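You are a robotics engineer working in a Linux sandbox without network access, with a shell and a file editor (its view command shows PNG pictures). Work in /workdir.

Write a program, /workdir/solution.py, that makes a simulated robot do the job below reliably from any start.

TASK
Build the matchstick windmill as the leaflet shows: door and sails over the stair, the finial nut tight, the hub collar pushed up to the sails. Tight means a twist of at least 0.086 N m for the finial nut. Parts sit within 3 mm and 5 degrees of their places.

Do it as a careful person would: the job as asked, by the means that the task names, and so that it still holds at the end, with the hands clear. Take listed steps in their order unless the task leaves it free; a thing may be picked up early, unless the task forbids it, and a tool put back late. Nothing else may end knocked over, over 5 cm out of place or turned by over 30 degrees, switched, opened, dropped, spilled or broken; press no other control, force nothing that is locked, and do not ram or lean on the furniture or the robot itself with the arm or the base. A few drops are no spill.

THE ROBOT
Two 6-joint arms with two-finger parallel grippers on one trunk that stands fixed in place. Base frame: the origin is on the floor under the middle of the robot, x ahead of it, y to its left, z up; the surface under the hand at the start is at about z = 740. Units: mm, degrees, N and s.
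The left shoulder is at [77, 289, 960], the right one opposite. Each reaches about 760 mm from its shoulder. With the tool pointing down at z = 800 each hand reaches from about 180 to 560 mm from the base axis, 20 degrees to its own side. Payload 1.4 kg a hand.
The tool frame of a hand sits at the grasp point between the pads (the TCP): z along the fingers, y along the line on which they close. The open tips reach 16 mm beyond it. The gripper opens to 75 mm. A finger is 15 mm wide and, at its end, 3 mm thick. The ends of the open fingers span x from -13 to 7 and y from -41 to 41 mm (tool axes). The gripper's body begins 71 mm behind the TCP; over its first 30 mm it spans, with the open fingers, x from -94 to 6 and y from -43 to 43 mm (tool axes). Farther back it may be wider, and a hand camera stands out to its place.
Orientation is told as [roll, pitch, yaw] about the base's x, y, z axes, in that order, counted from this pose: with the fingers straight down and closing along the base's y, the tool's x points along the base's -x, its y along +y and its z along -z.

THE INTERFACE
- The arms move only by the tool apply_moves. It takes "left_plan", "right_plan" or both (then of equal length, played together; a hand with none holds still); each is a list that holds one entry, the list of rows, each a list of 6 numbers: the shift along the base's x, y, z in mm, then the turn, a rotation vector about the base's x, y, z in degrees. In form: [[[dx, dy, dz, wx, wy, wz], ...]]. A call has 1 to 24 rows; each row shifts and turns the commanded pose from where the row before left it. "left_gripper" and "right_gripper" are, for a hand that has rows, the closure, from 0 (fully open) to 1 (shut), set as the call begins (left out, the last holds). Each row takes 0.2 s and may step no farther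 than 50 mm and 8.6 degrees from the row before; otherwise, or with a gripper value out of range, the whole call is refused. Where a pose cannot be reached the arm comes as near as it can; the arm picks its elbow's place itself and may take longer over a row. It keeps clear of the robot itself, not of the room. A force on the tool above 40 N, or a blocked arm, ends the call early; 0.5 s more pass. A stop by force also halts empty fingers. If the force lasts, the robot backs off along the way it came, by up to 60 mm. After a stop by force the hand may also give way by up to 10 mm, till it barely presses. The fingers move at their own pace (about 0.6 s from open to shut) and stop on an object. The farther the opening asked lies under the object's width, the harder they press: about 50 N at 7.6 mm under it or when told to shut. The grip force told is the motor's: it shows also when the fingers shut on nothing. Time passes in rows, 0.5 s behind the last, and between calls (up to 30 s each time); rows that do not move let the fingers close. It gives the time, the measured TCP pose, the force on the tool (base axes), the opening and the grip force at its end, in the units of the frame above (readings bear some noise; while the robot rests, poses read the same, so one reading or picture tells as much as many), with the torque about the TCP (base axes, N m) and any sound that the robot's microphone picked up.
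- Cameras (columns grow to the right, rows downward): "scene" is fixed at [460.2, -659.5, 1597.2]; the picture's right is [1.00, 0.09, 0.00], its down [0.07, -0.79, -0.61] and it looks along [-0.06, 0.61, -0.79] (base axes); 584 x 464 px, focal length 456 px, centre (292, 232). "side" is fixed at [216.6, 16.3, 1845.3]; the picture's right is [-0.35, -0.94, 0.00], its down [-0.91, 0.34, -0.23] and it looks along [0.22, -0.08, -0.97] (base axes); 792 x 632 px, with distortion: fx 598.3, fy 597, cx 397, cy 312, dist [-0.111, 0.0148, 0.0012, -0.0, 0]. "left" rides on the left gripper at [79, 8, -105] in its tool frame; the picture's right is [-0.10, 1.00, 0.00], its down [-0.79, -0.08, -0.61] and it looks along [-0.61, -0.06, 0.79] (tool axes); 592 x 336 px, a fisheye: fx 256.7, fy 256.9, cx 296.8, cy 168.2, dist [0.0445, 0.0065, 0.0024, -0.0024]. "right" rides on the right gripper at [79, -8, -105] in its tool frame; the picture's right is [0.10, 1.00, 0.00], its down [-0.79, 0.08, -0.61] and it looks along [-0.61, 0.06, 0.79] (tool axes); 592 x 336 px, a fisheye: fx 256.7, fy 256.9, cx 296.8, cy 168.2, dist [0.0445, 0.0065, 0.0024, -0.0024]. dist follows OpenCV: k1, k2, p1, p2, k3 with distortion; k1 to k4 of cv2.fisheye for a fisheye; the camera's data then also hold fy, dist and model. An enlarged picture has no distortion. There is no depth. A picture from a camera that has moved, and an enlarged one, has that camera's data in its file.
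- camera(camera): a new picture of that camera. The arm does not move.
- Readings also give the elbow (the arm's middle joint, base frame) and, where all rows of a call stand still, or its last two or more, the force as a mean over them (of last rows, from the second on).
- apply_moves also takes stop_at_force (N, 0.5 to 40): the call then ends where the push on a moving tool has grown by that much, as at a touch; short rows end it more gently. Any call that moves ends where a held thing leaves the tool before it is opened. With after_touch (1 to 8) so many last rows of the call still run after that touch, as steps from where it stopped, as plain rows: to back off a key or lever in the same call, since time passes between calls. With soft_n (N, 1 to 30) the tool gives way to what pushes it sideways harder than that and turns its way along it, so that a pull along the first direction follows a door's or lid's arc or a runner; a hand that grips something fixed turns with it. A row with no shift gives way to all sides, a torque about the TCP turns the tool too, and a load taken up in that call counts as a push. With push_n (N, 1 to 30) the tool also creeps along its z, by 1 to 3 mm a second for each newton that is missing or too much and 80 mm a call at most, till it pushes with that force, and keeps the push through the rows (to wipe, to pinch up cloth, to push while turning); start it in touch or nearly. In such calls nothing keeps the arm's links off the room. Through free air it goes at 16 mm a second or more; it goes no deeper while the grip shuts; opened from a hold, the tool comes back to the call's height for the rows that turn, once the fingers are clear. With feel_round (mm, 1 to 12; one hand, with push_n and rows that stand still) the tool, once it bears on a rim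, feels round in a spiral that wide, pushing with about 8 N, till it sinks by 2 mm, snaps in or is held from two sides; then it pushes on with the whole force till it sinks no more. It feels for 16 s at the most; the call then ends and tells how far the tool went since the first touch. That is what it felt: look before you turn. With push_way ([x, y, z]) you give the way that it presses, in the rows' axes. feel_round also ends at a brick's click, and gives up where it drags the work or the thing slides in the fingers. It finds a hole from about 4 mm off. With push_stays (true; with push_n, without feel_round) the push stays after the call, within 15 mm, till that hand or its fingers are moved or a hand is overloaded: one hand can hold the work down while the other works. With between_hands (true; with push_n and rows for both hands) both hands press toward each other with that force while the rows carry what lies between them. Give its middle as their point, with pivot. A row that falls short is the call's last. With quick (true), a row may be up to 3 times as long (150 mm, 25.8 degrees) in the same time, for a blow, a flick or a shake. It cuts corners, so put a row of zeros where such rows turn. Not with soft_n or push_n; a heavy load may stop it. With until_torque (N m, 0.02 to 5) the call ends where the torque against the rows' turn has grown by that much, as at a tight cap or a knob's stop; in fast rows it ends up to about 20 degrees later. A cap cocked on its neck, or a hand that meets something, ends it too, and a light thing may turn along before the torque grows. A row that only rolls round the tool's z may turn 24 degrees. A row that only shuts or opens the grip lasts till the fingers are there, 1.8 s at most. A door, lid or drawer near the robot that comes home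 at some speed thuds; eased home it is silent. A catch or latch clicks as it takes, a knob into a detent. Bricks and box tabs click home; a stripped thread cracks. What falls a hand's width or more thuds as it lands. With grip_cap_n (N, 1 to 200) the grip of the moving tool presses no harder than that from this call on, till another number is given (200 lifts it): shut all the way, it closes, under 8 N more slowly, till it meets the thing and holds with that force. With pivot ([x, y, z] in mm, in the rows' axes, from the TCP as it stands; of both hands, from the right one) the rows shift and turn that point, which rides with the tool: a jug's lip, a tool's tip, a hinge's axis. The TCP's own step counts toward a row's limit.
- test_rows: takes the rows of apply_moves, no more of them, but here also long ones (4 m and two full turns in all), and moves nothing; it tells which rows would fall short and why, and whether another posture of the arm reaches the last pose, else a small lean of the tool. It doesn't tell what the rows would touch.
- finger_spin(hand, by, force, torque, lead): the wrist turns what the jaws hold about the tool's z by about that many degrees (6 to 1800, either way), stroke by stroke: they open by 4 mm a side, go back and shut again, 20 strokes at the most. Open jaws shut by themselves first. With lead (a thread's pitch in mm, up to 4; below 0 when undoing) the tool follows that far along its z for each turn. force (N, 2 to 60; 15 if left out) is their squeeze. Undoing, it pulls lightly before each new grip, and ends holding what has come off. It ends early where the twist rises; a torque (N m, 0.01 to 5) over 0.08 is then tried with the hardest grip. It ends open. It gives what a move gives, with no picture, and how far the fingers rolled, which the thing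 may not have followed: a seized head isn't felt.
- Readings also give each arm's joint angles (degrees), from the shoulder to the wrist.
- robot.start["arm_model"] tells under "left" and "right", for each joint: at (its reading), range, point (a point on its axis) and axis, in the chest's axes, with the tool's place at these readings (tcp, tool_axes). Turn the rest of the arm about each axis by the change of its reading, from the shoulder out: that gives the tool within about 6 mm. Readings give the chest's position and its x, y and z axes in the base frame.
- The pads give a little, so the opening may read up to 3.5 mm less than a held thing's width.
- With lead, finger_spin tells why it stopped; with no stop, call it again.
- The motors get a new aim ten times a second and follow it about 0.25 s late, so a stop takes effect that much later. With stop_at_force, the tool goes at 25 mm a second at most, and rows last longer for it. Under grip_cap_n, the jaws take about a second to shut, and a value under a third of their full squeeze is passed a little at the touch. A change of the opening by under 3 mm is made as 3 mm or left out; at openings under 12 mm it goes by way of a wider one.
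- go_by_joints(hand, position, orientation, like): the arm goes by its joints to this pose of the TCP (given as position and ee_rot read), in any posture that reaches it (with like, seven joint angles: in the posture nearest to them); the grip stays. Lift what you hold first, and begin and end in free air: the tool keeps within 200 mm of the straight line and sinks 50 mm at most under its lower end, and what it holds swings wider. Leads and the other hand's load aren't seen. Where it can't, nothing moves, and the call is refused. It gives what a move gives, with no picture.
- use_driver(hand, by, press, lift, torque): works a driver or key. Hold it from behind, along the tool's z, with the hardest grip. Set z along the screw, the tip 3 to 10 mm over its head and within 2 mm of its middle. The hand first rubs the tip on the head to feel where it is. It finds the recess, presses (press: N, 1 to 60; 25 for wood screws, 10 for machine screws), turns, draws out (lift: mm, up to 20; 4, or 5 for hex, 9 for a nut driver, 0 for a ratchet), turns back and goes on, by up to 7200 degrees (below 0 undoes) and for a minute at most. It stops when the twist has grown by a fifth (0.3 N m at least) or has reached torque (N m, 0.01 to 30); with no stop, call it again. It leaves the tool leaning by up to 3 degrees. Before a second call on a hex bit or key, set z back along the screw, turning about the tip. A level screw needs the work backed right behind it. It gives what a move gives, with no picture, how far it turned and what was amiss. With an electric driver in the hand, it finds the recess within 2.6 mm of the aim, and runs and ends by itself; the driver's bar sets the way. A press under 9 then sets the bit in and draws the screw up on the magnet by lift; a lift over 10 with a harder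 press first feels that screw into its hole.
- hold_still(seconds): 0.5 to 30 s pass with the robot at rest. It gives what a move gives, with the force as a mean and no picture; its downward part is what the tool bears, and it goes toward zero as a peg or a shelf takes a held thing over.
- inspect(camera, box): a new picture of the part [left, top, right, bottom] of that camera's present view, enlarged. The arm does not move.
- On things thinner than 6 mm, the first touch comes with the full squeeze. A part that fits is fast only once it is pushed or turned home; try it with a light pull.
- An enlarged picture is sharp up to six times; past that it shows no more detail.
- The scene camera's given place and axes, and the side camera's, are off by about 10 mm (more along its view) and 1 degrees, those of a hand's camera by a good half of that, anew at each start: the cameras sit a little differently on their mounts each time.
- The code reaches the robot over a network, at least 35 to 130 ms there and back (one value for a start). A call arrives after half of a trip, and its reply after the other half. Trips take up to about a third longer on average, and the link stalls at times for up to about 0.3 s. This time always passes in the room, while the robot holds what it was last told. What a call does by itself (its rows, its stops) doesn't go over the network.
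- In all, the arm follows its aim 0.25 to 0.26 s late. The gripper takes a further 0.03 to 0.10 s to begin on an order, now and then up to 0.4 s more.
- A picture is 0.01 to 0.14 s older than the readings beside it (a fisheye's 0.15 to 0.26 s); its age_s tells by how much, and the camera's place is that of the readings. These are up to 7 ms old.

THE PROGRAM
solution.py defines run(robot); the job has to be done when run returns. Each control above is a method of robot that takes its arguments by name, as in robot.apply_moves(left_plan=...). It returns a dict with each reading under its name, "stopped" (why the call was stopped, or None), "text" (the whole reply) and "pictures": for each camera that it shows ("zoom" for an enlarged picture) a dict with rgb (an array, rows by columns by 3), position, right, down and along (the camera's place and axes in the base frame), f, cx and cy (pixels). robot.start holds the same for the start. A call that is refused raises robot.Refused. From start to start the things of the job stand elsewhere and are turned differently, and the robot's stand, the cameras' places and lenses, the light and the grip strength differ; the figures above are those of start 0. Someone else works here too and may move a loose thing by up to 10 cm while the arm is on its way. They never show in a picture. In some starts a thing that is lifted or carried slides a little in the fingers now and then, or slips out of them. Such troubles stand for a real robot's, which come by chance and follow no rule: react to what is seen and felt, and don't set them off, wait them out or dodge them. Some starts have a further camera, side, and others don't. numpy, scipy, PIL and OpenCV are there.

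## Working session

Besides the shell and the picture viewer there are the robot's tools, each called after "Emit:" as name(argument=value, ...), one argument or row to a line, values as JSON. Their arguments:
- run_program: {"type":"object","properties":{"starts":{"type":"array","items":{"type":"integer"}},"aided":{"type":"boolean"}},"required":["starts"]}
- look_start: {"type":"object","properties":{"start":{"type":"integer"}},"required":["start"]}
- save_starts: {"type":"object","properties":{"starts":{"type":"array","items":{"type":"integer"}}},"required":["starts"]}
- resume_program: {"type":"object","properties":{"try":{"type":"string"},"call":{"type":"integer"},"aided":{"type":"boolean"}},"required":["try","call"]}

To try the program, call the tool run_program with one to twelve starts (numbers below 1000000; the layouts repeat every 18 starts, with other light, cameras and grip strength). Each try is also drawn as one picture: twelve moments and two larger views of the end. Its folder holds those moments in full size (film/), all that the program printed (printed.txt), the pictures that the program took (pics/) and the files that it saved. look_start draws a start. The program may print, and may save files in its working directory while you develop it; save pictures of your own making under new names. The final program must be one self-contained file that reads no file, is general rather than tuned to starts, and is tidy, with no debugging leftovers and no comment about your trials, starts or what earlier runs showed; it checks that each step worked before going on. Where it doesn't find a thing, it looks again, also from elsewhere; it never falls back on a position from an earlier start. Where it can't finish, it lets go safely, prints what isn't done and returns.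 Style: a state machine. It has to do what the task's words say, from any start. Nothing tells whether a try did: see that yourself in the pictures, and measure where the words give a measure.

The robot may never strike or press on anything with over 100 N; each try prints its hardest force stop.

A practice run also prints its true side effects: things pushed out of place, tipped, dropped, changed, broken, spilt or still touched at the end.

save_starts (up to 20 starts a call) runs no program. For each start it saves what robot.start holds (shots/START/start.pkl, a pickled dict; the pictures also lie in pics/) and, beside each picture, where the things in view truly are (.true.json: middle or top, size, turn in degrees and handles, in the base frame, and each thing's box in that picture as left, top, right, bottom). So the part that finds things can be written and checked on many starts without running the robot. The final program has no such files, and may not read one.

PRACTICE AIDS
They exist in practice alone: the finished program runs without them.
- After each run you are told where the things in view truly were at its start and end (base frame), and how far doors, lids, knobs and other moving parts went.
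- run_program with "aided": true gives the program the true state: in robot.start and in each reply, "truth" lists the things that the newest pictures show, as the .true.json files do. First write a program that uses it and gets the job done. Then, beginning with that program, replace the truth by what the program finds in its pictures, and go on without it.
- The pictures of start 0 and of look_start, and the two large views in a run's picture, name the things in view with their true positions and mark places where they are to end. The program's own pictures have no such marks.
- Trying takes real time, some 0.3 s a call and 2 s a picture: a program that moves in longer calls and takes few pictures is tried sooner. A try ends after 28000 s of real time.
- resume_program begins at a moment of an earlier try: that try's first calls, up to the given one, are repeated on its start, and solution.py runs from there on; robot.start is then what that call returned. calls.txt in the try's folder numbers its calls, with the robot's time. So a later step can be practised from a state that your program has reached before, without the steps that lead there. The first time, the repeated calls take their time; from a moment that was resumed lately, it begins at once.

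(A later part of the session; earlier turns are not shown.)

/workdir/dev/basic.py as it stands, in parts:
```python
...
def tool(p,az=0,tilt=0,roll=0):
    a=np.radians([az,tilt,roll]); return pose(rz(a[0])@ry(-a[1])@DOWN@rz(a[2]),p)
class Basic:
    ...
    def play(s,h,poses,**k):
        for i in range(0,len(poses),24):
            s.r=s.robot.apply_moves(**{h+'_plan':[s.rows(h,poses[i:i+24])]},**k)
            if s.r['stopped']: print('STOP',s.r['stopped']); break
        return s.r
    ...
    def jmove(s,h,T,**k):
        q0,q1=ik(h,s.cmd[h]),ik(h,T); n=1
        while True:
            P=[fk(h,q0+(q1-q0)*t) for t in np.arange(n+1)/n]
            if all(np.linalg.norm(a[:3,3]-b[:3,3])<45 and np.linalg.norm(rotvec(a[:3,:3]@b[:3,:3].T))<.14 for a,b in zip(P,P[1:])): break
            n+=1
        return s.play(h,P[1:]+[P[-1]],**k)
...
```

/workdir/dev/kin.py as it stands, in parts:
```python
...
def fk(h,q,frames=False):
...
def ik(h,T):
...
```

```bash
cd /workdir && cat dev/kin.py dev/basic.py dev/gen.py dev/dims.py
```

```text
import numpy as np
from scipy.spatial.transform import Rotation as Rot
DOWN = np.diag([-1.0, 1.0, -1.0])
def rx(a): c,s=np.cos(a),np.sin(a); return np.array([[1,0,0],[0,c,-s],[0,s,c]])
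def ry(a): c,s=np.cos(a),np.sin(a); return np.array([[c,0,s],[0,1,0],[-s,0,c]])
def rz(a): c,s=np.cos(a),np.sin(a); return np.array([[c,-s,0],[s,c,0],[0,0,1]])
def pose(R=None,p=(0,0,0)):
    T=np.eye(4)
    if R is not None: T[:3,:3]=R
    T[:3,3]=p
    return T
def inv(T): return pose(T[:3,:3].T,-T[:3,:3].T@T[:3,3])
def rpy(a): return Rot.from_euler('xyz',a,degrees=True).as_matrix()@DOWN
def to_rpy(R): return Rot.from_matrix(R@DOWN).as_euler('xyz',degrees=True)
def rotvec(R): return Rot.from_matrix(R).as_rotvec()
def expm(w): return Rot.from_rotvec(w).as_matrix()
SIDE={'left':1,'right':-1}
LO=np.radians([-148,-88,2,-88,2,-118]); HI=np.radians([173,118,175,88,178,118])
FORE=np.hypot(245,60); FA=np.arctan2(60,245)
def joints(r,h):
    q=np.radians(r[h+'_joint angles']); return q[[0,1,3,4,5,6]]
def fk(h,q,frames=False):
    s=SIDE[h]
    T1=pose(rz(-s*q[0]),(60,300*s,960))
    T2=T1@pose(ry(q[1]),(20,0,0))
    T3=T2@pose(ry(q[2]-np.pi/2),(0,0,264))
    T4=T3@pose(ry(q[3]),(245,0,60))
    T5=T4@pose(rz(s*(q[4]-np.pi/2)),(74,0,0))
    T6=T5@pose(rx(-s*q[5]))
    T=T6@pose(ry(np.pi/2),(166.3,0,-44))
    return (T,[T1,T2,T3,T4,T5,T6]) if frames else T
def ik(h,T):
    s=SIDE[h]; R=T[:3,:3]
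    W=T[:3,3]-166.3*R[:,2]-44*R[:,0]-np.array([60,300*s,960])
    a=np.arctan2(W[1],W[0]); Z=rz(-a); W=Z@W; z=Z@R[:,2]
    pit=np.arctan2(-z[2],z[0]); 
    if pit<-np.pi/2: pit+=2*np.pi
    sw=np.arcsin(np.clip(z[1],-1,1))
    r=W[0]-74*np.cos(pit)-20; hh=W[2]+74*np.sin(pit)
    d=np.hypot(r,hh); c=(d*d-264**2-FORE**2)/(2*264*FORE)
    if abs(c)>1: return None
    e=np.arccos(c)
    q2=np.arctan2(r,hh)-np.arctan2(FORE*np.sin(e),264+FORE*np.cos(e)); q3=e+FA
    q4=pit-(q2+q3-np.pi/2)
    R6=(rz(a)@ry(pit)@rz(sw)).T@R@ry(-np.pi/2)
    return np.array([-s*a,q2,q3,q4,s*sw+np.pi/2,-s*np.arctan2(R6[2,1],R6[1,1])])
def margin(q):
    return -1 if q is None else np.degrees(min((q-LO).min(),(HI-q).min(),q[2]-FA))
def read_pose(r,h): return pose(rpy(r[h+'_ee_rot']),r[h+'_position'])
if __name__=='__main__':
    import pickle
    np.set_printoptions(precision=2, suppress=True, linewidth=150)
    for i in range(4):
        st=pickle.load(open(f'shots/{i}/start.pkl','rb'))
        for h in SIDE:
            q=joints(st,h); T=fk(h,q); print(T[:3,3]-st[h+'_position'], to_rpy(T[:3,:3])-st[h+'_ee_rot'], np.degrees(ik(h,T)-q))
            p=st['pictures'][h]; C=pose(np.c_[p['right'],p['down'],p['along']],p['position']); print((inv(read_pose(st,h))@C)[:3].ravel().round(4).tolist())
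    rng=np.random.default_rng(0)
    for k in range(5):
        q=rng.uniform(LO,HI)*.7+np.array([0,0,.3,0,.4,0])
        for h in SIDE: print(np.degrees(ik(h,fk(h,q))-q))
from kin import *
MOUNT={h:pose(np.array([[-s*.098,-.787,-.609],[.9952,-s*.0775,-s*.060],[0,-.612,.791]]),(79.6,s*7.6,-104.4)) for h,s in SIDE.items()}
for h in MOUNT:
    u,_,v=np.linalg.svd(MOUNT[h][:3,:3]); MOUNT[h][:3,:3]=u@v
def tool(p,az=0,tilt=0,roll=0):
    a=np.radians([az,tilt,roll]); return pose(rz(a[0])@ry(-a[1])@DOWN@rz(a[2]),p)
class Basic:
    def __init__(s,robot):
        s.robot=robot; s.r=robot.start; s.cmd={h:read_pose(robot.start,h) for h in SIDE}
    def rows(s,h,poses):
        out=[]
        for T in poses:
            C=s.cmd[h]; out.append(np.r_[T[:3,3]-C[:3,3],np.degrees(rotvec(T[:3,:3]@C[:3,:3].T))].tolist()); s.cmd[h]=T.copy()
        return out
    def play(s,h,poses,**k):
        for i in range(0,len(poses),24):
            s.r=s.robot.apply_moves(**{h+'_plan':[s.rows(h,poses[i:i+24])]},**k)
            if s.r['stopped']: print('STOP',s.r['stopped']); break
        return s.r
    def line(s,h,T,step=45,turn=8,**k):
        C=s.cmd[h]; d=T[:3,3]-C[:3,3]; w=rotvec(T[:3,:3]@C[:3,:3].T)
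        n=max(1,int(np.ceil(max(np.linalg.norm(d)/step,np.degrees(np.linalg.norm(w))/turn))))
        return s.play(h,[pose(expm(w*t)@C[:3,:3],C[:3,3]+d*t) for t in np.arange(1,n+1)/n],**k)
    def jmove(s,h,T,**k):
        q0,q1=ik(h,s.cmd[h]),ik(h,T); n=1
        while True:
            P=[fk(h,q0+(q1-q0)*t) for t in np.arange(n+1)/n]
            if all(np.linalg.norm(a[:3,3]-b[:3,3])<45 and np.linalg.norm(rotvec(a[:3,:3]@b[:3,:3].T))<.14 for a,b in zip(P,P[1:])): break
            n+=1
        return s.play(h,P[1:]+[P[-1]],**k)
    def view(s,h,P,az,tilt,dist,roll=0,off=20):
        T=tool((0,0,0),az,tilt,roll); C=T@MOUNT[h]
        d=C[:3,:3]@np.array([0,-np.sin(np.radians(off)),np.cos(np.radians(off))])
        T[:3,3]=np.array(P)-dist*d-C[:3,3]
        return T
# parametric generators used to measure the kit
import sys; sys.path.insert(0,'/workdir/src')
from c_shapes import *
def peg(z,w,h,c,at=(0,0)): return stack(4,[(z,w),(z+h-c,w),(z+h,w-2*c)],WOOD,at)
def wall(w0,w1,h,ys,zs,mat,k):
    pts=np.array([[-(w0+(w1-w0)*z/h)/2-d,y,z] for y in ys for z in zs for d in (0.1,-0.5)])
    return pts@turn(Z,k*90*DEG).T,mat
def door_tier(w0=60,w1=55,h=32,pw=16,ph=9,pc=1,dw=14,d0=10,d1=28):
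    return [stack(8,[(0,w0),(h,w1)],BROWN),peg(h,pw,ph,pc),wall(w0,w1,h,(-dw/2,dw/2),(d0,d1),WHITE,0)]
def tier(col):
    def f(w0=55,w1=49,h=32,hb=24,pw=16,ph=9,pc=1,dw=7,d0=8,d1=18):
        wb=w0+(w1-w0)*hb/h
        return [stack(8,[(0,w0),(hb,wb)],WOOD),stack(8,[(hb,wb),(h,w1)],col),peg(h,pw,ph,pc)]+[wall(w0,w1,h,(-dw/2,dw/2),(d0,d1),DARK,k) for k in range(4)]
    return f
def gallery(w0=84,t=5,w1=50,h=20,pw=16,ph=9,pc=1):
    return [stack(8,[(0,w0),(t,w0)],BROWN),stack(8,[(t,w1),(h,w1)],BROWN),peg(h,pw,ph,pc)]
def stair(x0=-16,x1=-8,x2=0,x3=16,w=24,h1=4.3,h2=8.6,h3=13):
    return [box((x0,x3),w,(0,h1),WOOD),box((x1,x3),w,(h1,h2),WOOD),box((x2,x3),w,(h2,h3),WOOD)]
def head(x0=-30,x1=45,w=40,h=26,pw=16,ph=7,pc=1,sd=5,top=58,s0=24,s1=39,sw=5.5,hw=8.5,hz=14):
    return [box((x0,x1),w,(0,h),WOOD),peg(h,pw,ph,pc),stack(16,[(h+ph,sd),(top,sd)],STEEL),box((s0,s1),sw,(h-1,h+.1),DARK),box((x0-.1,x0+1),hw,(hz-hw/2,hz+hw/2),DARK)]
def roof(w=44,h0=8,h=22,w1=18,hw=6.5):
    return [stack(4,[(0,w),(h0,w),(h,w1)],RED),box(hw,hw,(h-1,h+.1),DARK)]
def nut(d=18,h=14,bd=9,bz=19,top=25,hd=6):
    r=bd/2
    return [stack(20,[(0,d),(h,d)],BRASS),stack(12,[(bz+r*np.sin(a),bd*np.cos(a)) for a in np.radians([-70,-35,0,30])]+[(top,1.0)],BRASS),stack(12,[(-.1,hd),(1,hd)],DARK)]
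def shaft(x0=-46,xb=-16,x1=19,w=8,bw=16,c=1):
    return placed(LAID,[stack(4,[(x0,w-2*c),(x0+c,w),(x1-c,w),(x1,w-2*c)],WOOD),stack(4,[(xb,bw),(0,bw)],BROWN)])
def collar(w=22,t=12,hw=9):
    return placed(LAID,[stack(8,[(-t/2,w),(t/2,w)],GREEN)])+[box(t+.2,hw,hw,DARK)]
def sail(col):
    def f(t=7,hub=24,hl=24,l=66,l0=19,bw=24,bt=3,hw=9):
        return [box(t,hl,hub,col),box(t+.2,hw,hw,DARK),box(bt,(l0,l),bw,OTHER),box(bt,(-l,-l0),bw,OTHER)]
    return f
def vane(t=5,x0=-7,xt=7,x1=27,top=53,z0=14,z1=30,z2=45):
    return [(np.array([[x,y,z] for y in (-t/2,t/2) for x,z in [(x0,z0),(xt,z0),(x1,z1),(x1,top),(x0,top)]],float),WOOD),box((x0,xt),t,(0,z0),WOOD)]
def ground(lx=136,ly=116,h=14,px=10,pw=16,ph=9,pc=1,sx=-30,sw=10,sh=6,sc=1,cw=8,ch=10,cx=100,cy=84,g=.5):
    s=[box(lx,ly,(0,h),GREEN),peg(h,pw,ph,pc,(px,0)),peg(h,sw,sh,sc,(sx,0))]
    for k in (-1,1):
        s+=[box((k*(lx/2+g),k*(lx/2+g+cw)),cy,(0,ch),BEECH),box(cx,(k*(ly/2+g),k*(ly/2+g+cw)),(0,ch),BEECH)]
    return s
def sail(col):
    def f(t=7,hub=24,hl=24,l=66,b0=21,bw=24,cw=22.5,bt=5,ct=2,hw=9,sw=5,st=6,bb=2.2):
        s=[box(t,hl,hub,col),box(t+.2,hw,hw,DARK),box(st,(-l,l),sw,col)]
        for k in (-1,1):
            s.append(box(ct,(k*(b0-bb/2+.1),k*(l-.1)),cw,WHITE))
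            for y in np.linspace(b0,l-bb/2,5): s.append(box(bt,(k*y-bb/2,k*y+bb/2),bw,col))
        return s
    return f
def fixtures(ux0=-110,ux1=-90,uy=-275,uw=37,uh=26,vx0=45,vx1=73,vy=-365,vw=17,vh=14,rx=-20,rg=4,rw=8,ry=-280,rl=22,rh=10):
    return [box((ux0,ux1),(uy-uw/2,uy+uw/2),(0,uh),BEECH),box((vx0,vx1),(vy-vw/2,vy+vw/2),(0,vh),BEECH)]+[box((rx+k*rg,rx+k*(rg+rw)),(ry-rl/2,ry+rl/2),(0,rh),BEECH) for k in (-1,1)]
import sys,pickle,inspect; sys.path[:0]=['/workdir/src','/workdir/dev']
from e_vision import *
import gen
from mont import montage
np.set_printoptions(precision=2, suppress=True, linewidth=170)
def board_at(B): return Body(Shape([box(300,840,(-.1,0),MAT),box(300,840,(-12,-.1),RIM),box(900,2000,(-40,-12),TABLE)],spacing=8),shift(B[0],B[1],752))
def draw(view,bodies,others=(),crop=True,size=440):
    e=Edges(view,bodies,others); uv=view.project(e.points); im=np.clip(view.rgb,0,255).astype(np.uint8)
    if len(uv)==0: return cv2.resize(im,(size,size))
    c=(uv.min(0)+uv.max(0))/2; hw=(uv.max(0)-uv.min(0)).max()*.58+6
    if not crop: c=view.size/2; hw=view.size.max()/2
    s=size/2/hw; M=np.array([[s,0,size/2-c[0]*s],[0,s,size/2-c[1]*s]])
    im=cv2.warpAffine(im,M,(size,size),flags=cv2.INTER_CUBIC)
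    for p,a in zip(uv,e.along):
        p0,p1=[((p+k*a*.25)*s+M[:,2])*16 for k in (-1,1)]
        cv2.line(im,tuple(p0.astype(int)),tuple(p1.astype(int)),(0,255,255),1,cv2.LINE_AA,4)
    return np.ascontiguousarray(im[::-1,::-1])
def dimfit(g,P,views,others,free,start={},flat=True,reaches=(4,3,2,1.5,1,1,.7,.7),prior=1.0):
    par={k:float(v.default) for k,v in inspect.signature(g).parameters.items()}; par.update(start); p0=dict(par)
    for it,reach in enumerate(reaches):
        sh=Shape(g(**par),1.5); b=Body(sh,P); A=[];r=[];w=[]
        fr=free if it>=2 else []
        dC=[(np.vstack([c for c,_ in g(**{**par,k:par[k]+.01})])-sh.corners)/.01 for k in fr]
        for v in views:
            e=Edges(v,[b],others)
            if len(e.points)<5: continue
            off,wt=e.find(v,e.points,reach); G=e.slopes(v,e.points)/e.scale[:,None]
            en=sh.ends[e.index]; t=sh.share[e.index]
            A.append(np.c_[G,np.cross(e.points-P[:3,3],G),np.array([(((d[en[:,0]]*(1-t)+d[en[:,1]]*t)@P[:3,:3].T)*G).sum(1) for d in dC]).reshape(len(fr),len(G)).T]); r.append(off/e.scale); w.append(wt)
        A,r,w=np.vstack(A),np.concatenate(r),np.concatenate(w); x=np.zeros(A.shape[1])
        reg=np.r_[.01,.01,1e6 if flat else .01,[1e10 if flat else 1]*2,1,[prior*.3]*len(fr)]
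        for k in range(5):
            ww=w/(1+((r-A@x)/(reach*(.6 if k<2 else .25)))**2); H=A.T@(A*ww[:,None])+np.diag(reg); x=np.linalg.solve(H,A.T@(ww*r))
        P=moved(P,x[:6])
        for k,d in zip(fr,x[6:]): par[k]+=d
    sd=np.sqrt(np.diag(np.linalg.inv(H)))*.5
    print('  at',P[:3,3],'rot',np.degrees(Rotation.from_matrix(P[:3,:3]).as_euler('xyz')),'inl %.2f'%((w*(np.abs(r)<.3)).sum()/len(w)),' '.join('%s=%.2f%s'%(k,par[k],'?' if s>.25 else '') for k,s in zip(fr,sd[6:])))
    return Body(Shape(g(**par),1.5),P),par
def at(x,y,z,yaw=0,R=np.eye(3)): return pose(turn(Z,yaw*DEG)@R,(x,y,z))
if __name__=='__main__':
    L=pickle.load(open('runs/004_start0/log.pkl','rb')); cams=pickle.load(open('tmp/cams004c.pkl','rb'))
    gain={'left':(1.01,1,.98),'right':(.965,1,1.02)}
    V=[View(l['zoom'],c,gain[l['h']]) for l,c in zip(L,cams)]; O=[board_at((474,30))]
    tf='w0 w1 h hb pw ph dw d0 d1'.split()
    jobs={'door':(gen.door_tier,at(522,294,752,54),range(16,24),'w0 w1 h pw ph dw d0 d1'.split(),{},True),
     'gallery':(gen.gallery,at(343,188,752,2),range(12,16),'w0 t w1 h pw ph'.split(),{},True),
     'medium':(gen.tier(BLUE),at(562,138,752,58),range(8,12),tf,dict(w0=49,w1=44),True),
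     'narrow':(gen.tier(GREEN),at(513,434,752,-38),range(24,28),tf,dict(w0=44,w1=39),True),
     'wide':(gen.tier(RED),at(311,31,748,0,turn(Y,-16*DEG)@turn(Z,-25*DEG)),range(4,8),tf,{},False),
     'stair':(gen.stair,at(599,263,752,-9),range(16,20),'x1 x2 x3 w h1 h2 h3'.split(),{},True),
     'head':(gen.head,at(524.2,-177.7,752,50),[52,53,54,55,56,61,63,57,59,50],'x0 x1 w h ph sd top s0 s1 sw hw hz'.split(),{},True),
     'ground':(gen.ground,at(489,30,752),[0,1,2,3,57,58],'lx ly h px pw ph sx sw sh cw ch cx cy'.split(),{},True),
     'shaft':(gen.shaft,at(414.5,-110,760),range(56,60),'x0 xb x1 w bw'.split(),{},True),
     'collar':(gen.collar,at(374,-340,763),range(32,36),'w t hw'.split(),{},True),
     }
    ims=[]; res={}
    for n in (sys.argv[1:] or jobs):
        g,P,idx,free,st,flat=jobs[n]; print(n)
        b,par=dimfit(g,P,[V[i] for i in idx],O,free,st,flat); res[n]=(b.pose,par)
        ims+=[draw(V[i],[b],O) for i in list(idx)[1:3]]
    montage(ims,'tmp/a.png',4); pickle.dump(res,open('tmp/dims.pkl','wb'))
```

```bash
cd /workdir && cat dev/errfit.py dev/grid2.py dev/grid1.py dev/t2.py dev/mont.py solution.py; ls start0/pics shots/0 shots/0/pics; cat shots/0/pics/*scene*.true.json | head -c 3500
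```

```text
from grid0 import *
from scipy.optimize import least_squares
L=pickle.load(open('runs/004_start0/log.pkl','rb')); cams=pickle.load(open('tmp/cams004b.pkl','rb'))
def grav(h,q):
    T,F=fk(h,q,True); s=SIDE[h]
    ms=[(1.2,(F[1]@[0,0,132,1])[:3],1),(1.0,(F[2]@[122,0,55,1])[:3],2),(.45,(F[3]@[60,0,20,1])[:3],3),(.35,(F[4]@[20,0,0,1])[:3],4),(.7,(T@[-35,0,-95,1])[:3],5)]
    ax=[-s*F[0][:3,2],F[1][:3,1],F[2][:3,1],F[3][:3,1],s*F[4][:3,2],-s*F[5][:3,0]]
    return np.array([sum(np.cross(p-F[j][:3,3],[0,0,-9.81*m])@ax[j] for m,p,k in ms if k>=j)/1000 for j in range(6)])
def fit(h,use,idx,show=True):
    Q=[joints(L[i]['r'],h) for i in idx]; G=[grav(h,q) for q in Q]; E=[ik(h,L[i]['cmd'])-q for i,q in zip(idx,Q)]
    Q=[ik(h,read_pose(L[i]['r'],h)) for i in idx]
    def res(x):
        out=[]
        for i,q,g,e in zip(idx,Q,G,E):
            qt=q+np.radians(x[:6])
            if 'g' in use: qt=qt+np.radians(x[6:12]*g)
            if 'b' in use: qt=qt+np.radians(x[12:18]*np.tanh(g/.1))
            if 'e' in use: qt=qt+np.radians(x[18:24]*np.tanh(e/.002))
            if 's' in use: qt=qt+np.radians(x[30:36]*np.sin(q)+x[36:42]*np.cos(q))
            C=fk(h,qt)@MOUNT[h]@pose(expm(np.radians(x[27:30])),x[24:27]); M=cams[i][0]
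            if 'o' in use: C=pose(expm(np.radians(x[45:48])),x[42:45])@C
            d=M[:3,3]-C[:3,3]; d[:2]=(d[:2]+5)%10-5 if wrap else d[:2]
            out.append(np.r_[d,5*np.degrees(rotvec(M[:3,:3]@C[:3,:3].T))])
        return np.r_[np.ravel(out),x*.1]
    wrap=False; x=least_squares(res,np.zeros(48),loss='cauchy',f_scale=2).x
    wrap=True; x=least_squares(res,x,loss='cauchy',f_scale=1).x
    r=res(x)[:-48].reshape(-1,6); print(h,use,'rms mm',r[:,:3].std(0),'deg',r[:,3:].std(0)/5)
    if show: print(x.reshape(-1,6)[[0,1,3,4,7]])
    return x
for h in SIDE:
    idx=[i for i,l in enumerate(L) if l['h']==h and cams[i][1]>.85]
    for use in ('o','go','eo','geo','geso'): fit(h,use,idx,use in('geo',))
from grid0 import *
# camera poses of run 004 from the mat: rotation from cams004, position from the major lines
def ridge_img(p):
    g,m,*_=ridges(p['rgb'])
    r=cv2.GaussianBlur(g,(0,0),1.0)-cv2.GaussianBlur(g,(0,0),2.5)
    return (np.clip(r,-.04,.04)*m).astype(np.float32),m.astype(np.float32)
def comb(p,C,r,m,edge):
    sc=[]
    O=ortho(p,C,r,edge[0]-25,edge[1]-865,(700,1780),.5); M=ortho(p,C,m,edge[0]-25,edge[1]-865,(700,1780),.5)
    for a in (0,1):
        pr=O.sum(1-a)/np.sqrt(M.sum(1-a)+50); x=np.arange(len(pr))*.5+(-25 if a==0 else -865)
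        sh=np.arange(-24,24.1,.25); lines=np.arange(50,300,50) if a==0 else -np.arange(50,840,50)
        v=np.interp(sh[:,None]+lines,x,pr).sum(1)
        lines=np.arange(10,300,10) if a==0 else -np.arange(10,840,10)
        v+=.4*np.interp(sh[:,None]+lines,x,pr).sum(1)
        sc.append((v.max(),sh[v.argmax()]))
    return sc
def polish(p,C,r,m,edge):
    P=[];A=[]
    for a in (0,1):
        lines=(edge[0]+np.arange(10,300,10)) if a==0 else (edge[1]-np.arange(10,840,10))
        other=(edge[1]-np.arange(20,830,20)) if a==0 else (edge[0]+np.arange(20,290,20))
        for k,l in enumerate(lines):
            for o in other: P.append([l,o,752] if a==0 else [o,l,752]); A.append((a,k%5==4))
    P=np.array(P,float);A=np.array(A)
    uv=proj(p,C,P); k=(uv>0).all(1)&(uv<591).all(1)&((P-C[:3,3])@C[:3,2]>0); P=P[k];A=A[k]
    for rng,sig in ((3,1),(2,.5),(1,.25),(1,.12)):
        n=np.eye(3)[A[:,0]]; t=np.eye(3)[1-A[:,0]]; s=np.arange(-rng,rng+.01,.2); u=np.arange(-9,9.1,.6)
        Q=P[:,None,None]+s[None,:,None,None]*n[:,None,None]+u[None,None,:,None]*t[:,None,None]
        uv=proj(p,C,Q).astype(np.float32).reshape(len(P),-1,2)
        pr=cv2.remap(r,uv[...,0],uv[...,1],1).reshape(len(P),len(s),len(u)).mean(2)
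        i=np.clip(pr.argmax(1),1,len(s)-2); I=np.arange(len(P)); a,b,c=pr[I,i-1],pr[I,i],pr[I,i+1]
        d=s[i]+.2*np.clip(.5*(c-a)/(2*b-a-c+1e-9),-1,1); w=np.clip(b/.005,0,4)**2*(b>.002)
        V=P-C[:3,3]; g=n.copy(); g[:,2]=-V[I,A[:,0]]/V[:,2]; J=np.c_[g,np.cross(V,g)]; dl=np.zeros(6)
        for it in range(6):
            e=d+J@dl; ww=w/(1+(e/sig)**2)**2; dl=-np.linalg.solve(J.T@(J*ww[:,None])+np.eye(6)*1e-3,J.T@(ww*d))
        C=pose(expm(dl[3:])@C[:3,:3],C[:3,3]+dl[:3])
    return C,(w*(np.abs(e)<.25)).sum()/w.sum(),np.median(np.abs(e[w>1]))
if __name__=='__main__':
    L=pickle.load(open('runs/004_start0/log.pkl','rb')); old=pickle.load(open('tmp/cams004.pkl','rb')); out=[];s=[]
    for i,l in enumerate(L):
        p=l['zoom']; C0=campose(p); C=old[i][0].copy(); r,m=ridge_img(p); C[:2,3]=C0[:2,3]
        sc=comb(p,C,r,m,(324,450)); C[0,3]-=sc[0][1]; C[1,3]-=sc[1][1]
        C,q,e=polish(p,C,r,m,(324,450)); out.append((C,q))
        s.append('%2d%s %5.1f %5.1f %5.1f |%5.1f %5.1f %5.1f| %.2f %.2f'%(i,l['h'][0],*np.degrees(rotvec(C[:3,:3]@C0[:3,:3].T)),*(C[:3,3]-C0[:3,3]),q,e))
    for i in range(32): print(s[i],'   ',s[i+32])
    pickle.dump(out,open('tmp/cams004b.pkl','wb'))
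from grid0 import *
from scipy.optimize import least_squares
def ridge_points(p):
    g,m,xx,yy,xy=ridges(p['rgb'])
    tr=(xx+yy)/2; df=np.hypot((xx-yy)/2,xy); lam=-(tr-df); th=.5*np.arctan2(2*xy,xx-yy)+np.pi/2
    s=np.where(m,np.minimum(lam,2*df),0); nx,ny=np.cos(th),np.sin(th)
    v,u=np.mgrid[0:g.shape[0],0:g.shape[1]].astype(np.float32)
    a=cv2.remap(s,u+nx,v+ny,1); b=cv2.remap(s,u-nx,v-ny,1)
    k=(s>a)&(s>=b)&(s>.0015)
    n,lab,st,_=cv2.connectedComponentsWithStats(k.astype(np.uint8)); k&=(st[:,4]>=9)[lab]
    off=.5*(a-b)[k]/(2*s-a-b)[k]
    return np.c_[u[k]+off*nx[k]+.5,v[k]+off*ny[k]+.5],np.c_[nx[k],ny[k]],s[k]
def locate(p,C,edge,search=True):
    uv,n,s=ridge_points(p); w=np.minimum(s/.004,3)
    D=np.c_[(uv-[p['cx'],p['cy']])/p['f'],np.ones(len(uv))]
    N=np.c_[n,-(n*D[:,:2]).sum(1)]; N/=np.linalg.norm(N,axis=1)[:,None]
    nw=N@C[:3,:3].T; along=np.argmin(np.abs(nw[:,:2]),1); ok=np.abs(nw[np.arange(len(nw)),along])<.35
    d=D@C[:3,:3].T; P=C[:3,3]+d*((752-C[2,3])/d[:,2:]); ok&=(P[:,0]>edge[0]-15)&(P[:,0]<edge[0]+315)&(P[:,1]<edge[1]+15)&(P[:,1]>edge[1]-855)
    D,w,ax=D[ok],w[ok],1-along[ok]; I=np.arange(len(D)); H=C[2,3]-752
    def sharp(wv,res):
        d=D@(expm(wv)@C[:3,:3]).T; c=(d[:,:2]/-d[:,2:]*H)[I,ax]; t=0
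        for a in (0,1):
            x=c[ax==a]; x0=(d[:,a]/-d[:,2]*H)
            if len(x)<20: continue
            x=(x-x.mean())/x.std()*sd[a]/res; x-=x.min(); i=x.astype(int); f=x-i
            h=np.bincount(i,w[ax==a]*(1-f),i.max()+2)+np.bincount(i+1,w[ax==a]*f,i.max()+2); h=np.convolve(h,[1,2,1]); t+=(h*h).sum()
        return t
    d=D@C[:3,:3].T; c=(d[:,:2]/-d[:,2:]*H)[I,ax]; sd=[c[ax==a].std() for a in (0,1)]
    best=np.zeros(3)
    if search:
        for step,n_,res in ((1.5,4,1.2),(.6,2,.6),(.25,2,.35)):
            G=np.radians(step)*np.stack(np.meshgrid(*[np.arange(-n_,n_+1)]*3),-1).reshape(-1,3)+best
            best=G[np.argmax([sharp(g,res) for g in G])]
    R=expm(best)@C[:3,:3]; d=D@R.T; e=(d[:,:2]/-d[:,2:])[I,ax]
    out=[]
    for h in H+np.arange(-24,24,.5):
        sc=0; pos=[]
        for a in (0,1):
            o=C[a,3]+np.arange(-22,22,.4); x=o[:,None]+e[ax==a]*h-edge[a]
            r=np.abs((x+5)%10-5); r5=np.abs((x+25)%50-25)
            v=((np.exp(-r*r/.5)+np.exp(-r5*r5/.5))*w[ax==a]).sum(1); sc+=v.max(); pos.append(o[v.argmax()])
        out.append((sc,*pos,h+752))
    C=pose(R,max(out)[1:])
    for sig in (1,.6,.4,.3,.2,.2):
        d=D@C[:3,:3].T; t=(752-C[2,3])/d[:,2]; V=d*t[:,None]; x=(C[:3,3]+V)[I,ax]-np.array(edge)[ax]; r=(x+5)%10-5
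        g=np.eye(3)[ax]; g[:,2]=-d[I,ax]/d[:,2]
        J=np.c_[g,np.cross(V,g)]; ww=w/(1+(r/sig)**2)**2
        A=J.T@(J*ww[:,None]); dl=-np.linalg.solve(A+np.eye(6)*1e-3,J.T@(ww*r)); C=pose(expm(dl[3:])@C[:3,:3],C[:3,3]+dl[:3])
    return C,(np.abs(r)<.4).mean(),[(np.abs(r[ax==a])<.4).sum() for a in (0,1)]
if __name__=='__main__':
    L=pickle.load(open('runs/004_start0/log.pkl','rb')); out=[]
    for i,l in enumerate(L):
        p=l['zoom']; C=campose(p); C2,q,n=locate(p,C,(324,450)); out.append((C2,q,n))
        print(i,l['h'][0],np.degrees(rotvec(C2[:3,:3]@C[:3,:3].T)).round(1),(C2[:3,3]-C[:3,3]).round(1),round(q,2),min(n))
    pickle.dump(out,open('tmp/cams004.pkl','wb'))
from dims import *
L=pickle.load(open('runs/004_start0/log.pkl','rb')); cams=pickle.load(open('tmp/cams004c.pkl','rb'))
gain={'left':(1.01,1,.98),'right':(.965,1,1.02)}
V=[View(l['zoom'],c,gain[l['h']]) for l,c in zip(L,cams)]; O=[board_at((474,30))]
ims=[]
b,_=dimfit(gen.tier(BLUE),at(562,138,752,58),V[8:12],O,'hb'.split(),dict(w0=49,w1=44,h=30,ph=11,d0=7,d1=17,hb=22))
b,_=dimfit(gen.roof,at(594,-397,749,0,turn(X,24*DEG)@turn(Z,90*DEG)),[V[i] for i in (28,29,30,31,36,37,38,40)],O,'w h0 h w1 hw'.split(),{},False); ims+=[draw(V[i],[b],O) for i in (30,36)]
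b,_=dimfit(gen.nut,at(544.6,-93.5,761,-7,turn(Y,90*DEG)),[V[i] for i in (52,55,60,61,62,63)],O,'d h bd bz top hd'.split(),{},True); ims+=[draw(V[i],[b],O) for i in (60,62)]
b,_=dimfit(gen.sail(RED),at(493,-302,764,-4),[V[i] for i in (36,37,38,39,40,41,42,43)],O,'t hub hl l b0 bw cw bt ct hw sw st bb'.split(),{},True); ims+=[draw(V[i],[b],O) for i in (40,41)]
b,_=dimfit(gen.sail(BLUE),at(374,-245,818,0,turn(X,90*DEG)),[V[i] for i in (35,48,49,50,51,58)],O,'t hub hl l b0 bw cw bt ct hw sw st bb'.split(),{},True); ims+=[draw(V[i],[b],O) for i in (50,58)]
b,_=dimfit(gen.vane,at(533,-335,752,0),[V[i] for i in (28,30,31,36,38,39,42,43)],O,'t xt x1 top z0 z1'.split(),{},True); ims+=[draw(V[i],[b],O) for i in (38,39)]
F=Body(Shape(gen.fixtures()),at(474,30,752)); ims+=[draw(V[i],[F],O) for i in (48,50)]
montage(ims,'tmp/a.png',4)
import numpy as np, cv2
def montage(ims,path,cols=3,size=None,labels=None):
    if size: ims=[cv2.resize(np.ascontiguousarray(i),(size,int(round(size*i.shape[0]/i.shape[1]))),interpolation=cv2.INTER_AREA) for i in ims]
    h=max(i.shape[0] for i in ims); w=max(i.shape[1] for i in ims); rows=(len(ims)+cols-1)//cols
    W=np.zeros((h*rows,w*cols,3),np.uint8)
    for k,i in enumerate(ims):
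        y,x=h*(k//cols),w*(k%cols); W[y:y+i.shape[0],x:x+i.shape[1]]=i
        if labels: cv2.putText(W,str(labels[k]),(x+4,y+16),0,.5,(0,0,0),3); cv2.putText(W,str(labels[k]),(x+4,y+16),0,.5,(255,255,0),1)
    cv2.imwrite(path,W[:,:,::-1])
import sys, pickle; sys.path.insert(0,'/workdir/dev')
from basic import *
def run(robot):
    b=Basic(robot); log=[]
    things={}
    for t in robot.start['truth']:
        things[t['name']+('_up' if t['name']=='sail arm' and t['tilt']==90 else '')]=np.array(t['centre'])
    things['mill ground']=np.array([489,30,763.]); things['blocks']=np.array([450,-250,757.])
    for k in ('rubbing cork','burnisher','windmill kit board'): things.pop(k,None)
    for h in SIDE:
        for name,P in sorted(things.items(),key=lambda kv:kv[1][1]):
            if (P[1]>0)!=(h=='left'): continue
            az0=np.degrees(np.arctan2(P[1]-300*SIDE[h],P[0]-60)); far=np.hypot(P[1]-300*SIDE[h],P[0]-60)
            n=0
            for az,tilt,roll in ((az0,0,0),(az0,15,0),(az0,35,0),(az0+35,30,35),(az0-35,30,-35)):
                dist=260
                T=b.view(h,P,az,tilt,dist,0)
                while T[2,3]<(915 if h=='right' else 850):
                    dist+=10; T=b.view(h,P,az,tilt,dist,0)
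                if margin(ik(h,T))<3 or (tilt==15 and n): continue
                n+=1
                r=b.jmove(h,T); c=robot.camera(camera=h)
                tt=[t for t in c.get('truth',[]) if np.linalg.norm(np.array(t['centre'])-P)<3 and 'box' in t]
                if tt: bx=np.array(tt[0]['box']); ctr=(bx[:2]+bx[2:])/2; hw=max(bx[2:]-bx[:2])/2*1.15+4
                else: ctr=np.array([297,80]); hw=80
                hw=max(hw,30)
                box=np.clip([ctr[0]-hw,ctr[1]-hw,ctr[0]+hw,ctr[1]+hw],0,[592,336,592,336]).round().astype(int).tolist()
                z=robot.inspect(camera=h,box=box)
                log.append(dict(name=name,h=h,r=r,cmd=T,fish=c['pictures'][h],zoom=z['pictures']['zoom'],truth=c.get('truth')))
        b.jmove(h,tool((260,380*SIDE[h],980),0,10))
    pickle.dump(log,open('log.pkl','wb'))
    print(len(log))
shots/0:
pics
start.pkl

shots/0/pics:
000_left.json
000_left.png
000_left.true.json
000_right.json
000_right.png
000_right.true.json
000_scene.json
000_scene.png
000_scene.true.json
000_side.json
000_side.png
000_side.true.json

start0/pics:
000_left.json
000_left.png
000_right.json
000_right.png
000_scene.json
000_scene.png
000_side.json
000_side.png
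{"time_s": 0.0, "things": [{"name": "door tier", "centre": [522.0, 294.0, 772.0], "size": [60.0, 60.0, 41.0], "yaw": -36.0, "tilt": 0, "foot_top_z": [752.0, 793.0], "box": [340, 133, 363, 156]}, {"name": "wide tier", "centre": [306.0, 31.0, 768.0], "size": [55.0, 55.0, 41.0], "yaw": -115.0, "tilt": 16, "foot_top_z": [738.0, 798.0], "box": [247, 200, 273, 226]}, {"name": "mill gallery", "centre": [343.0, 188.0, 766.0], "size": [84.0, 84.0, 29.0], "yaw": 92.0, "tilt": 0, "foot_top_z": [752.0, 781.0], "box": [265, 158, 298, 183]}, {"name": "medium tier", "centre": [562.0, 138.0, 772.0], "size": [49.0, 49.0, 41.0], "yaw": -32.0, "tilt": 0, "foot_top_z": [752.0, 793.0], "box": [355, 176, 377, 198]}, {"name": "narrow tier", "centre": [513.0, 434.0, 772.0], "size": [44.0, 44.0, 41.0], "yaw": -128.0, "tilt": 0, "foot_top_z": [752.0, 793.0], "box": [341, 103, 357, 121]}, {"name": "door stair", "centre": [599.0, 263.0, 758.0], "size": [24.0, 32.0, 13.0], "yaw": -99.0, "tilt": 0, "foot_top_z": [752.0, 765.0], "box": [373, 152, 387, 162]}, {"name": "mill head", "centre": [529.0, -172.0, 781.0], "size": [40.0, 75.0, 58.0], "yaw": -40.0, "tilt": 0, "foot_top_z": [752.0, 810.0], "box": [331, 274, 369, 313]}, {"name": "mill roof", "centre": [594.0, -401.0, 759.0], "size": [44.0, 44.0, 22.0], "yaw": 0.0, "tilt": 24, "foot_top_z": [740.0, 778.0], "box": [369, 394, 395, 422]}, {"name": "tail vane", "centre": [543.0, -335.0, 778.0], "size": [5.0, 34.0, 53.0], "yaw": -90.0, "tilt": 0, "foot_top_z": [752.0, 805.0], "box": [346, 360, 367, 370]}, {"name": "wind shaft", "centre": [401.0, -110.0, 760.0], "size": [16.0, 16.0, 65.0], "yaw": -90.0, "tilt": 90, "foot_top_z": [752.0, 768.0], "box": [278, 260, 307, 270]}, {"name": "sail arm", "centre": [493.0, -302.0, 764.0], "size": [132.0, 7.0, 24.0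], "yaw": -94.0, "tilt": 0, "foot_top_z": [752.0, 776.0], "box": [324, 317, 335, 386]}, {"name": "sail arm", "centre": [374.0, -245.0, 818.0], "size": [132.0, 7.0, 24.0], "yaw": 178.0, "tilt": 90, "foot_top_z": [752.0, 884.0], "box": [268, 281, 274, 320]}, {"name": "hub collar", "centre": [374.0, -340.0, 763.0], "size": [22.0, 22.0, 12.0], "yaw": -90.0, "tilt": 90, "foot_top_z": [752.0, 774.0], "box": [262, 356, 270, 370]}, {"name": "finial nut", "centre": [557.0, -95.0, 761.0], "size": [18.0, 18.0, 25.0], "yaw": -7.0, "tilt": 90, "foot_top_z": [752.0, 770.0], "box": [357, 260, 369, 269]}, {"name": "rubbing cork", "centre": [319.0, -532.0, 771.0], "size": [26.0, 26.0, 62.0], "yaw": -90.0, "tilt": 0, "foot_top_z": [740.0, 802.0], "box": [206, 457, 226, 464]}, {"name": "burnisher", "centre": [389.0, -532.0, 779.0], "size": [22.0, 22.0, 78.0], "yaw": -90.0, "tilt": 0, "foot_top_z": [740.0, 818.0]}]}
```

View /workdir/start0/pics/000_side.png

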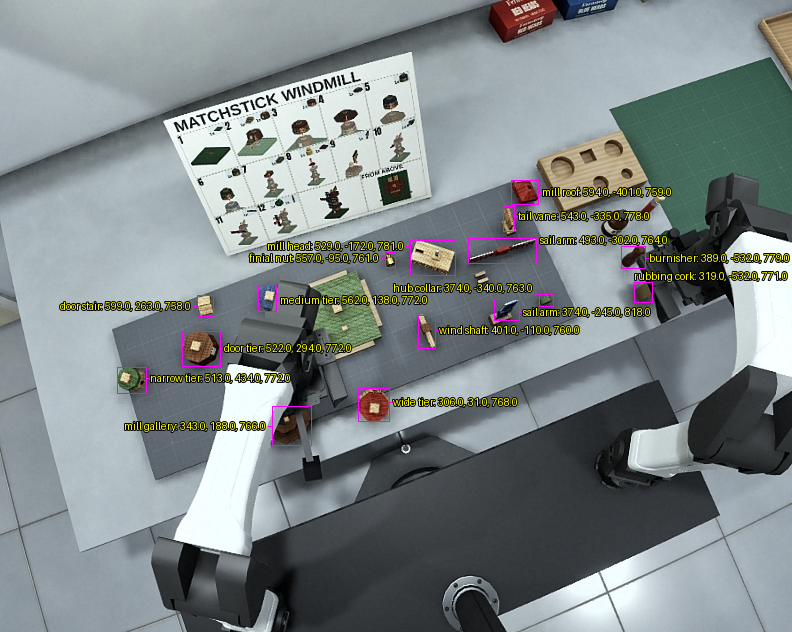

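View /workdir/start0/pics/000_scene.png

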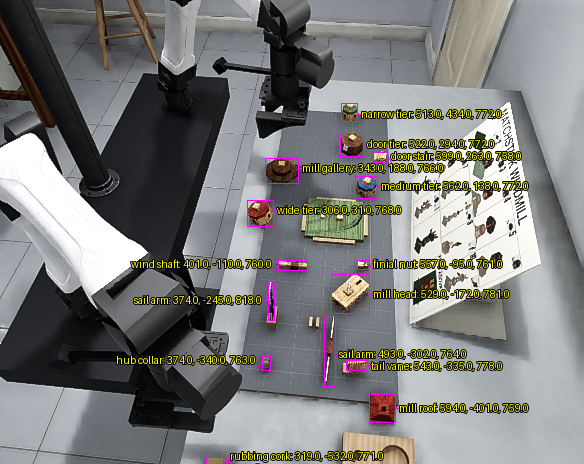

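```bash
cd /workdir && cat > solution.py <<'EOF'
import sys, pickle; sys.path.insert(0,'/workdir/dev')
from basic import *
def run(robot):
    b=Basic(robot); log=[]; h='left'
    T=tool((490,60,900),-25,30,25)
    b.jmove(h,T); q0=ik(h,T)
    def go(dq,tag,n=1):
        r=b.play(h,[fk(h,q0+np.radians(dq))]*n); log.append(dict(tag=tag,cmd=q0+np.radians(dq),r=r))
    one=np.ones(6)
    for v in list(np.arange(0,3.01,.15))+list(np.arange(3,-3.01,-.15))+list(np.arange(-3,0.01,.15)): go(v*one,'ramp')
    # slow ramps
    def ramp(a,c,n,tag):
        r=b.play(h,[fk(h,q0+np.radians(a+(c-a)*t)) for t in np.arange(1,n+1)/n]); log.append(dict(tag=tag,cmd=q0+np.radians(c),r=r))
    cur=0*one
    for n in (1,2,4,8,16):
        for s in (1,-1):
            for k in range(2):
                new=cur+s*2.5*one; ramp(cur,new,n,'slow%d'%n); cur=new
    # dither
    for amp,n in ((1.5,6),(1.5,12),(2,8)):
        for k in range(4):
            c=np.random.default_rng(k).uniform(-2,2,6)
            band=np.array([.4,1.1,.9,.5,.5,.5])
            P=[fk(h,q0+np.radians(c+(-1)**i*amp*band*(1-i/n))) for i in range(n+1)]
            r=b.play(h,P); log.append(dict(tag='dither%d'%n,cmd=q0+np.radians(c),r=r))
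    pickle.dump(log,open('log.pkl','wb'))
    print(log[-1]['r']['text'])
EOF
```

```text
(no output)
```

Emit:
run_program(
  starts=[0],
)

```text
start 0: the program crashed; ended at 109 s after 106 calls; force stops 0; side effects: none; picture: runs/005_start0/film.png
truly, at the start (base frame, mm): door tier middle [522.0, 294.0, 772.0], turned -36.0 degrees; wide tier middle [306.0, 31.0, 768.0], turned -115.0 degrees; mill gallery middle [343.0, 188.0, 766.0], turned 92.0 degrees; medium tier middle [562.0, 138.0, 772.0], turned -32.0 degrees; narrow tier middle [513.0, 434.0, 772.0], turned -128.0 degrees; door stair middle [599.0, 263.0, 758.0], turned -99.0 degrees; mill head middle [529.0, -172.0, 781.0], turned -40.0 degrees; mill roof middle [594.0, -401.0, 759.0], turned 0.0 degrees; tail vane middle [543.0, -335.0, 778.0], turned -90.0 degrees; wind shaft middle [401.0, -110.0, 760.0], turned -90.0 degrees; sail arm middle [493.0, -302.0, 764.0], turned -94.0 degrees; sail arm middle [374.0, -245.0, 818.0], turned 178.0 degrees; hub collar middle [374.0, -340.0, 763.0], turned -90.0 degrees; finial nut middle [557.0, -95.0, 761.0], turned -7.0 degrees; rubbing cork middle [319.0, -532.0, 771.0], turned -90.0 degrees; burnisher middle [389.0, -532.0, 779.0], turned -90.0 degrees
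truly, at the end (base frame, mm): door tier middle [522.0, 294.0, 772.0], turned -36.0 degrees; wide tier middle [306.0, 31.0, 768.0], turned -115.0 degrees; mill gallery middle [343.0, 188.0, 766.0], turned 92.0 degrees; medium tier middle [562.0, 138.0, 772.0], turned -32.0 degrees; narrow tier middle [513.0, 434.0, 772.0], turned -128.0 degrees; door stair middle [599.0, 263.0, 758.0], turned -99.0 degrees; mill head middle [529.0, -172.0, 781.0], turned -40.0 degrees; mill roof middle [594.0, -401.0, 759.0], turned 0.0 degrees; tail vane middle [543.0, -335.0, 778.0], turned -90.0 degrees; wind shaft middle [401.0, -110.0, 760.0], turned -90.0 degrees; sail arm middle [493.0, -302.0, 764.0], turned -94.0 degrees; sail arm middle [374.0, -245.0, 818.0], turned 178.0 degrees; hub collar middle [374.0, -340.0, 763.0], turned -90.0 degrees; finial nut middle [557.0, -95.0, 761.0], turned -7.0 degrees; mill ground middle [489.0, 30.0, 763.0], turned -90.0 degrees; windmill kit board middle [474.0, 30.0, 759.0], turned -90.0 degrees
Traceback (most recent call last):
  File "solution.py", line 25, in run
    r=b.play(h,P); log.append(dict(tag='dither%d'%n,cmd=q0+np.radians(c),r=r))
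  File "/workdir/dev/basic.py", line 17, in play
    s.r=s.robot.apply_moves(**{h+'_plan':[s.rows(h,poses[i:i+24])]},**k)
        ~~~~~~~~~~~~~~~~~~~^^^^^^^^^^^^^^^^^^^^^^^^^^^^^^^^^^^^^^^^^^^^^
Refused: row 1 steps farther than a row can; nothing moved
```

```bash
cd /workdir && python - <<'EOF'
s=open('solution.py').read()
s=s.replace("for amp,n in ((1.5,6),(1.5,12),(2,8)):","pickle.dump(log,open('log.pkl','wb'))\n    for amp,n in ((1.2,6),(1.2,12),(1.0,8)):")
s=s.replace("P=[fk(h,q0+np.radians(c+(-1)**i","b.jmove(h,fk(h,q0+np.radians(c)))\n            P=[fk(h,q0+np.radians(c+(-1)**i")
s=s.replace("q0+np.radians(c),r=r))\n    pickle.dump(log,open('log.pkl','wb'))\n    print","q0+np.radians(c),r=r))\n            pickle.dump(log,open('log.pkl','wb'))\n    print")
open('solution.py','w').write(s)
EOF
```

```text
(no output)
```

Emit:
run_program(
  starts=[0],
)

```text
start 0: the program ran to its end; ended at 149 s after 128 calls; force stops 0; side effects: none; picture: runs/006_start0/film.png
truly, at the start (base frame, mm): door tier middle [522.0, 294.0, 772.0], turned -36.0 degrees; wide tier middle [306.0, 31.0, 768.0], turned -115.0 degrees; mill gallery middle [343.0, 188.0, 766.0], turned 92.0 degrees; medium tier middle [562.0, 138.0, 772.0], turned -32.0 degrees; narrow tier middle [513.0, 434.0, 772.0], turned -128.0 degrees; door stair middle [599.0, 263.0, 758.0], turned -99.0 degrees; mill head middle [529.0, -172.0, 781.0], turned -40.0 degrees; mill roof middle [594.0, -401.0, 759.0], turned 0.0 degrees; tail vane middle [543.0, -335.0, 778.0], turned -90.0 degrees; wind shaft middle [401.0, -110.0, 760.0], turned -90.0 degrees; sail arm middle [493.0, -302.0, 764.0], turned -94.0 degrees; sail arm middle [374.0, -245.0, 818.0], turned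 178.0 degrees; hub collar middle [374.0, -340.0, 763.0], turned -90.0 degrees; finial nut middle [557.0, -95.0, 761.0], turned -7.0 degrees; rubbing cork middle [319.0, -532.0, 771.0], turned -90.0 degrees; burnisher middle [389.0, -532.0, 779.0], turned -90.0 degrees
truly, at the end (base frame, mm): door tier middle [522.0, 294.0, 772.0], turned -36.0 degrees; wide tier middle [306.0, 31.0, 768.0], turned -115.0 degrees; mill gallery middle [343.0, 188.0, 766.0], turned 92.0 degrees; medium tier middle [562.0, 138.0, 772.0], turned -32.0 degrees; narrow tier middle [513.0, 434.0, 772.0], turned -128.0 degrees; door stair middle [599.0, 263.0, 758.0], turned -99.0 degrees; mill head middle [529.0, -172.0, 781.0], turned -40.0 degrees; mill roof middle [594.0, -401.0, 759.0], turned 0.0 degrees; tail vane middle [543.0, -335.0, 778.0], turned -90.0 degrees; wind shaft middle [401.0, -110.0, 760.0], turned -90.0 degrees; sail arm middle [493.0, -302.0, 764.0], turned -94.0 degrees; sail arm middle [374.0, -245.0, 818.0], turned 178.0 degrees; hub collar middle [374.0, -340.0, 763.0], turned -90.0 degrees; finial nut middle [557.0, -95.0, 761.0], turned -7.0 degrees; mill ground middle [489.0, 30.0, 763.0], turned -90.0 degrees; windmill kit board middle [474.0, 30.0, 759.0], turned -90.0 degrees
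t: 148.8
left_position: [487.3, 71.4, 889.4]
left_ee_rot: [11.8, -25.8, -51.5]
left_ft_force: [1.6, -2.1, -0.3]
left_moment: [0.02, 0.06, 0.05]
left_grip_width: 74.9
left_grasp_force: 0.0
left_joint angles: [30.6, 32.9, 0.0, 84.9, 34.1, 92.2, -18.8]
left_elbow: [201.0, 217.1, 1182.0]
right_position: [254.7, -474.6, 963.9]
right_ee_rot: [-0.3, 0.2, -0.6]
right_ft_force: [-0.5, -1.1, -0.1]
right_moment: [0.01, 0.01, -0.01]
right_grip_width: 74.9
right_grasp_force: 0.1
right_joint angles: [-36.0, 5.3, 0.0, 102.7, 72.0, 90.3, -35.5]
right_elbow: [95.9, -326.0, 1223.0]
left joints allow a turn about the tool's z of: [100.0, -140.0]
chest position: [0.0, 0.2, 960.1]
chest axes: [[1.0, 0.0, 0.0], [0.0, 1.0, 0.0], [0.0, 0.0, 1.0]]
```

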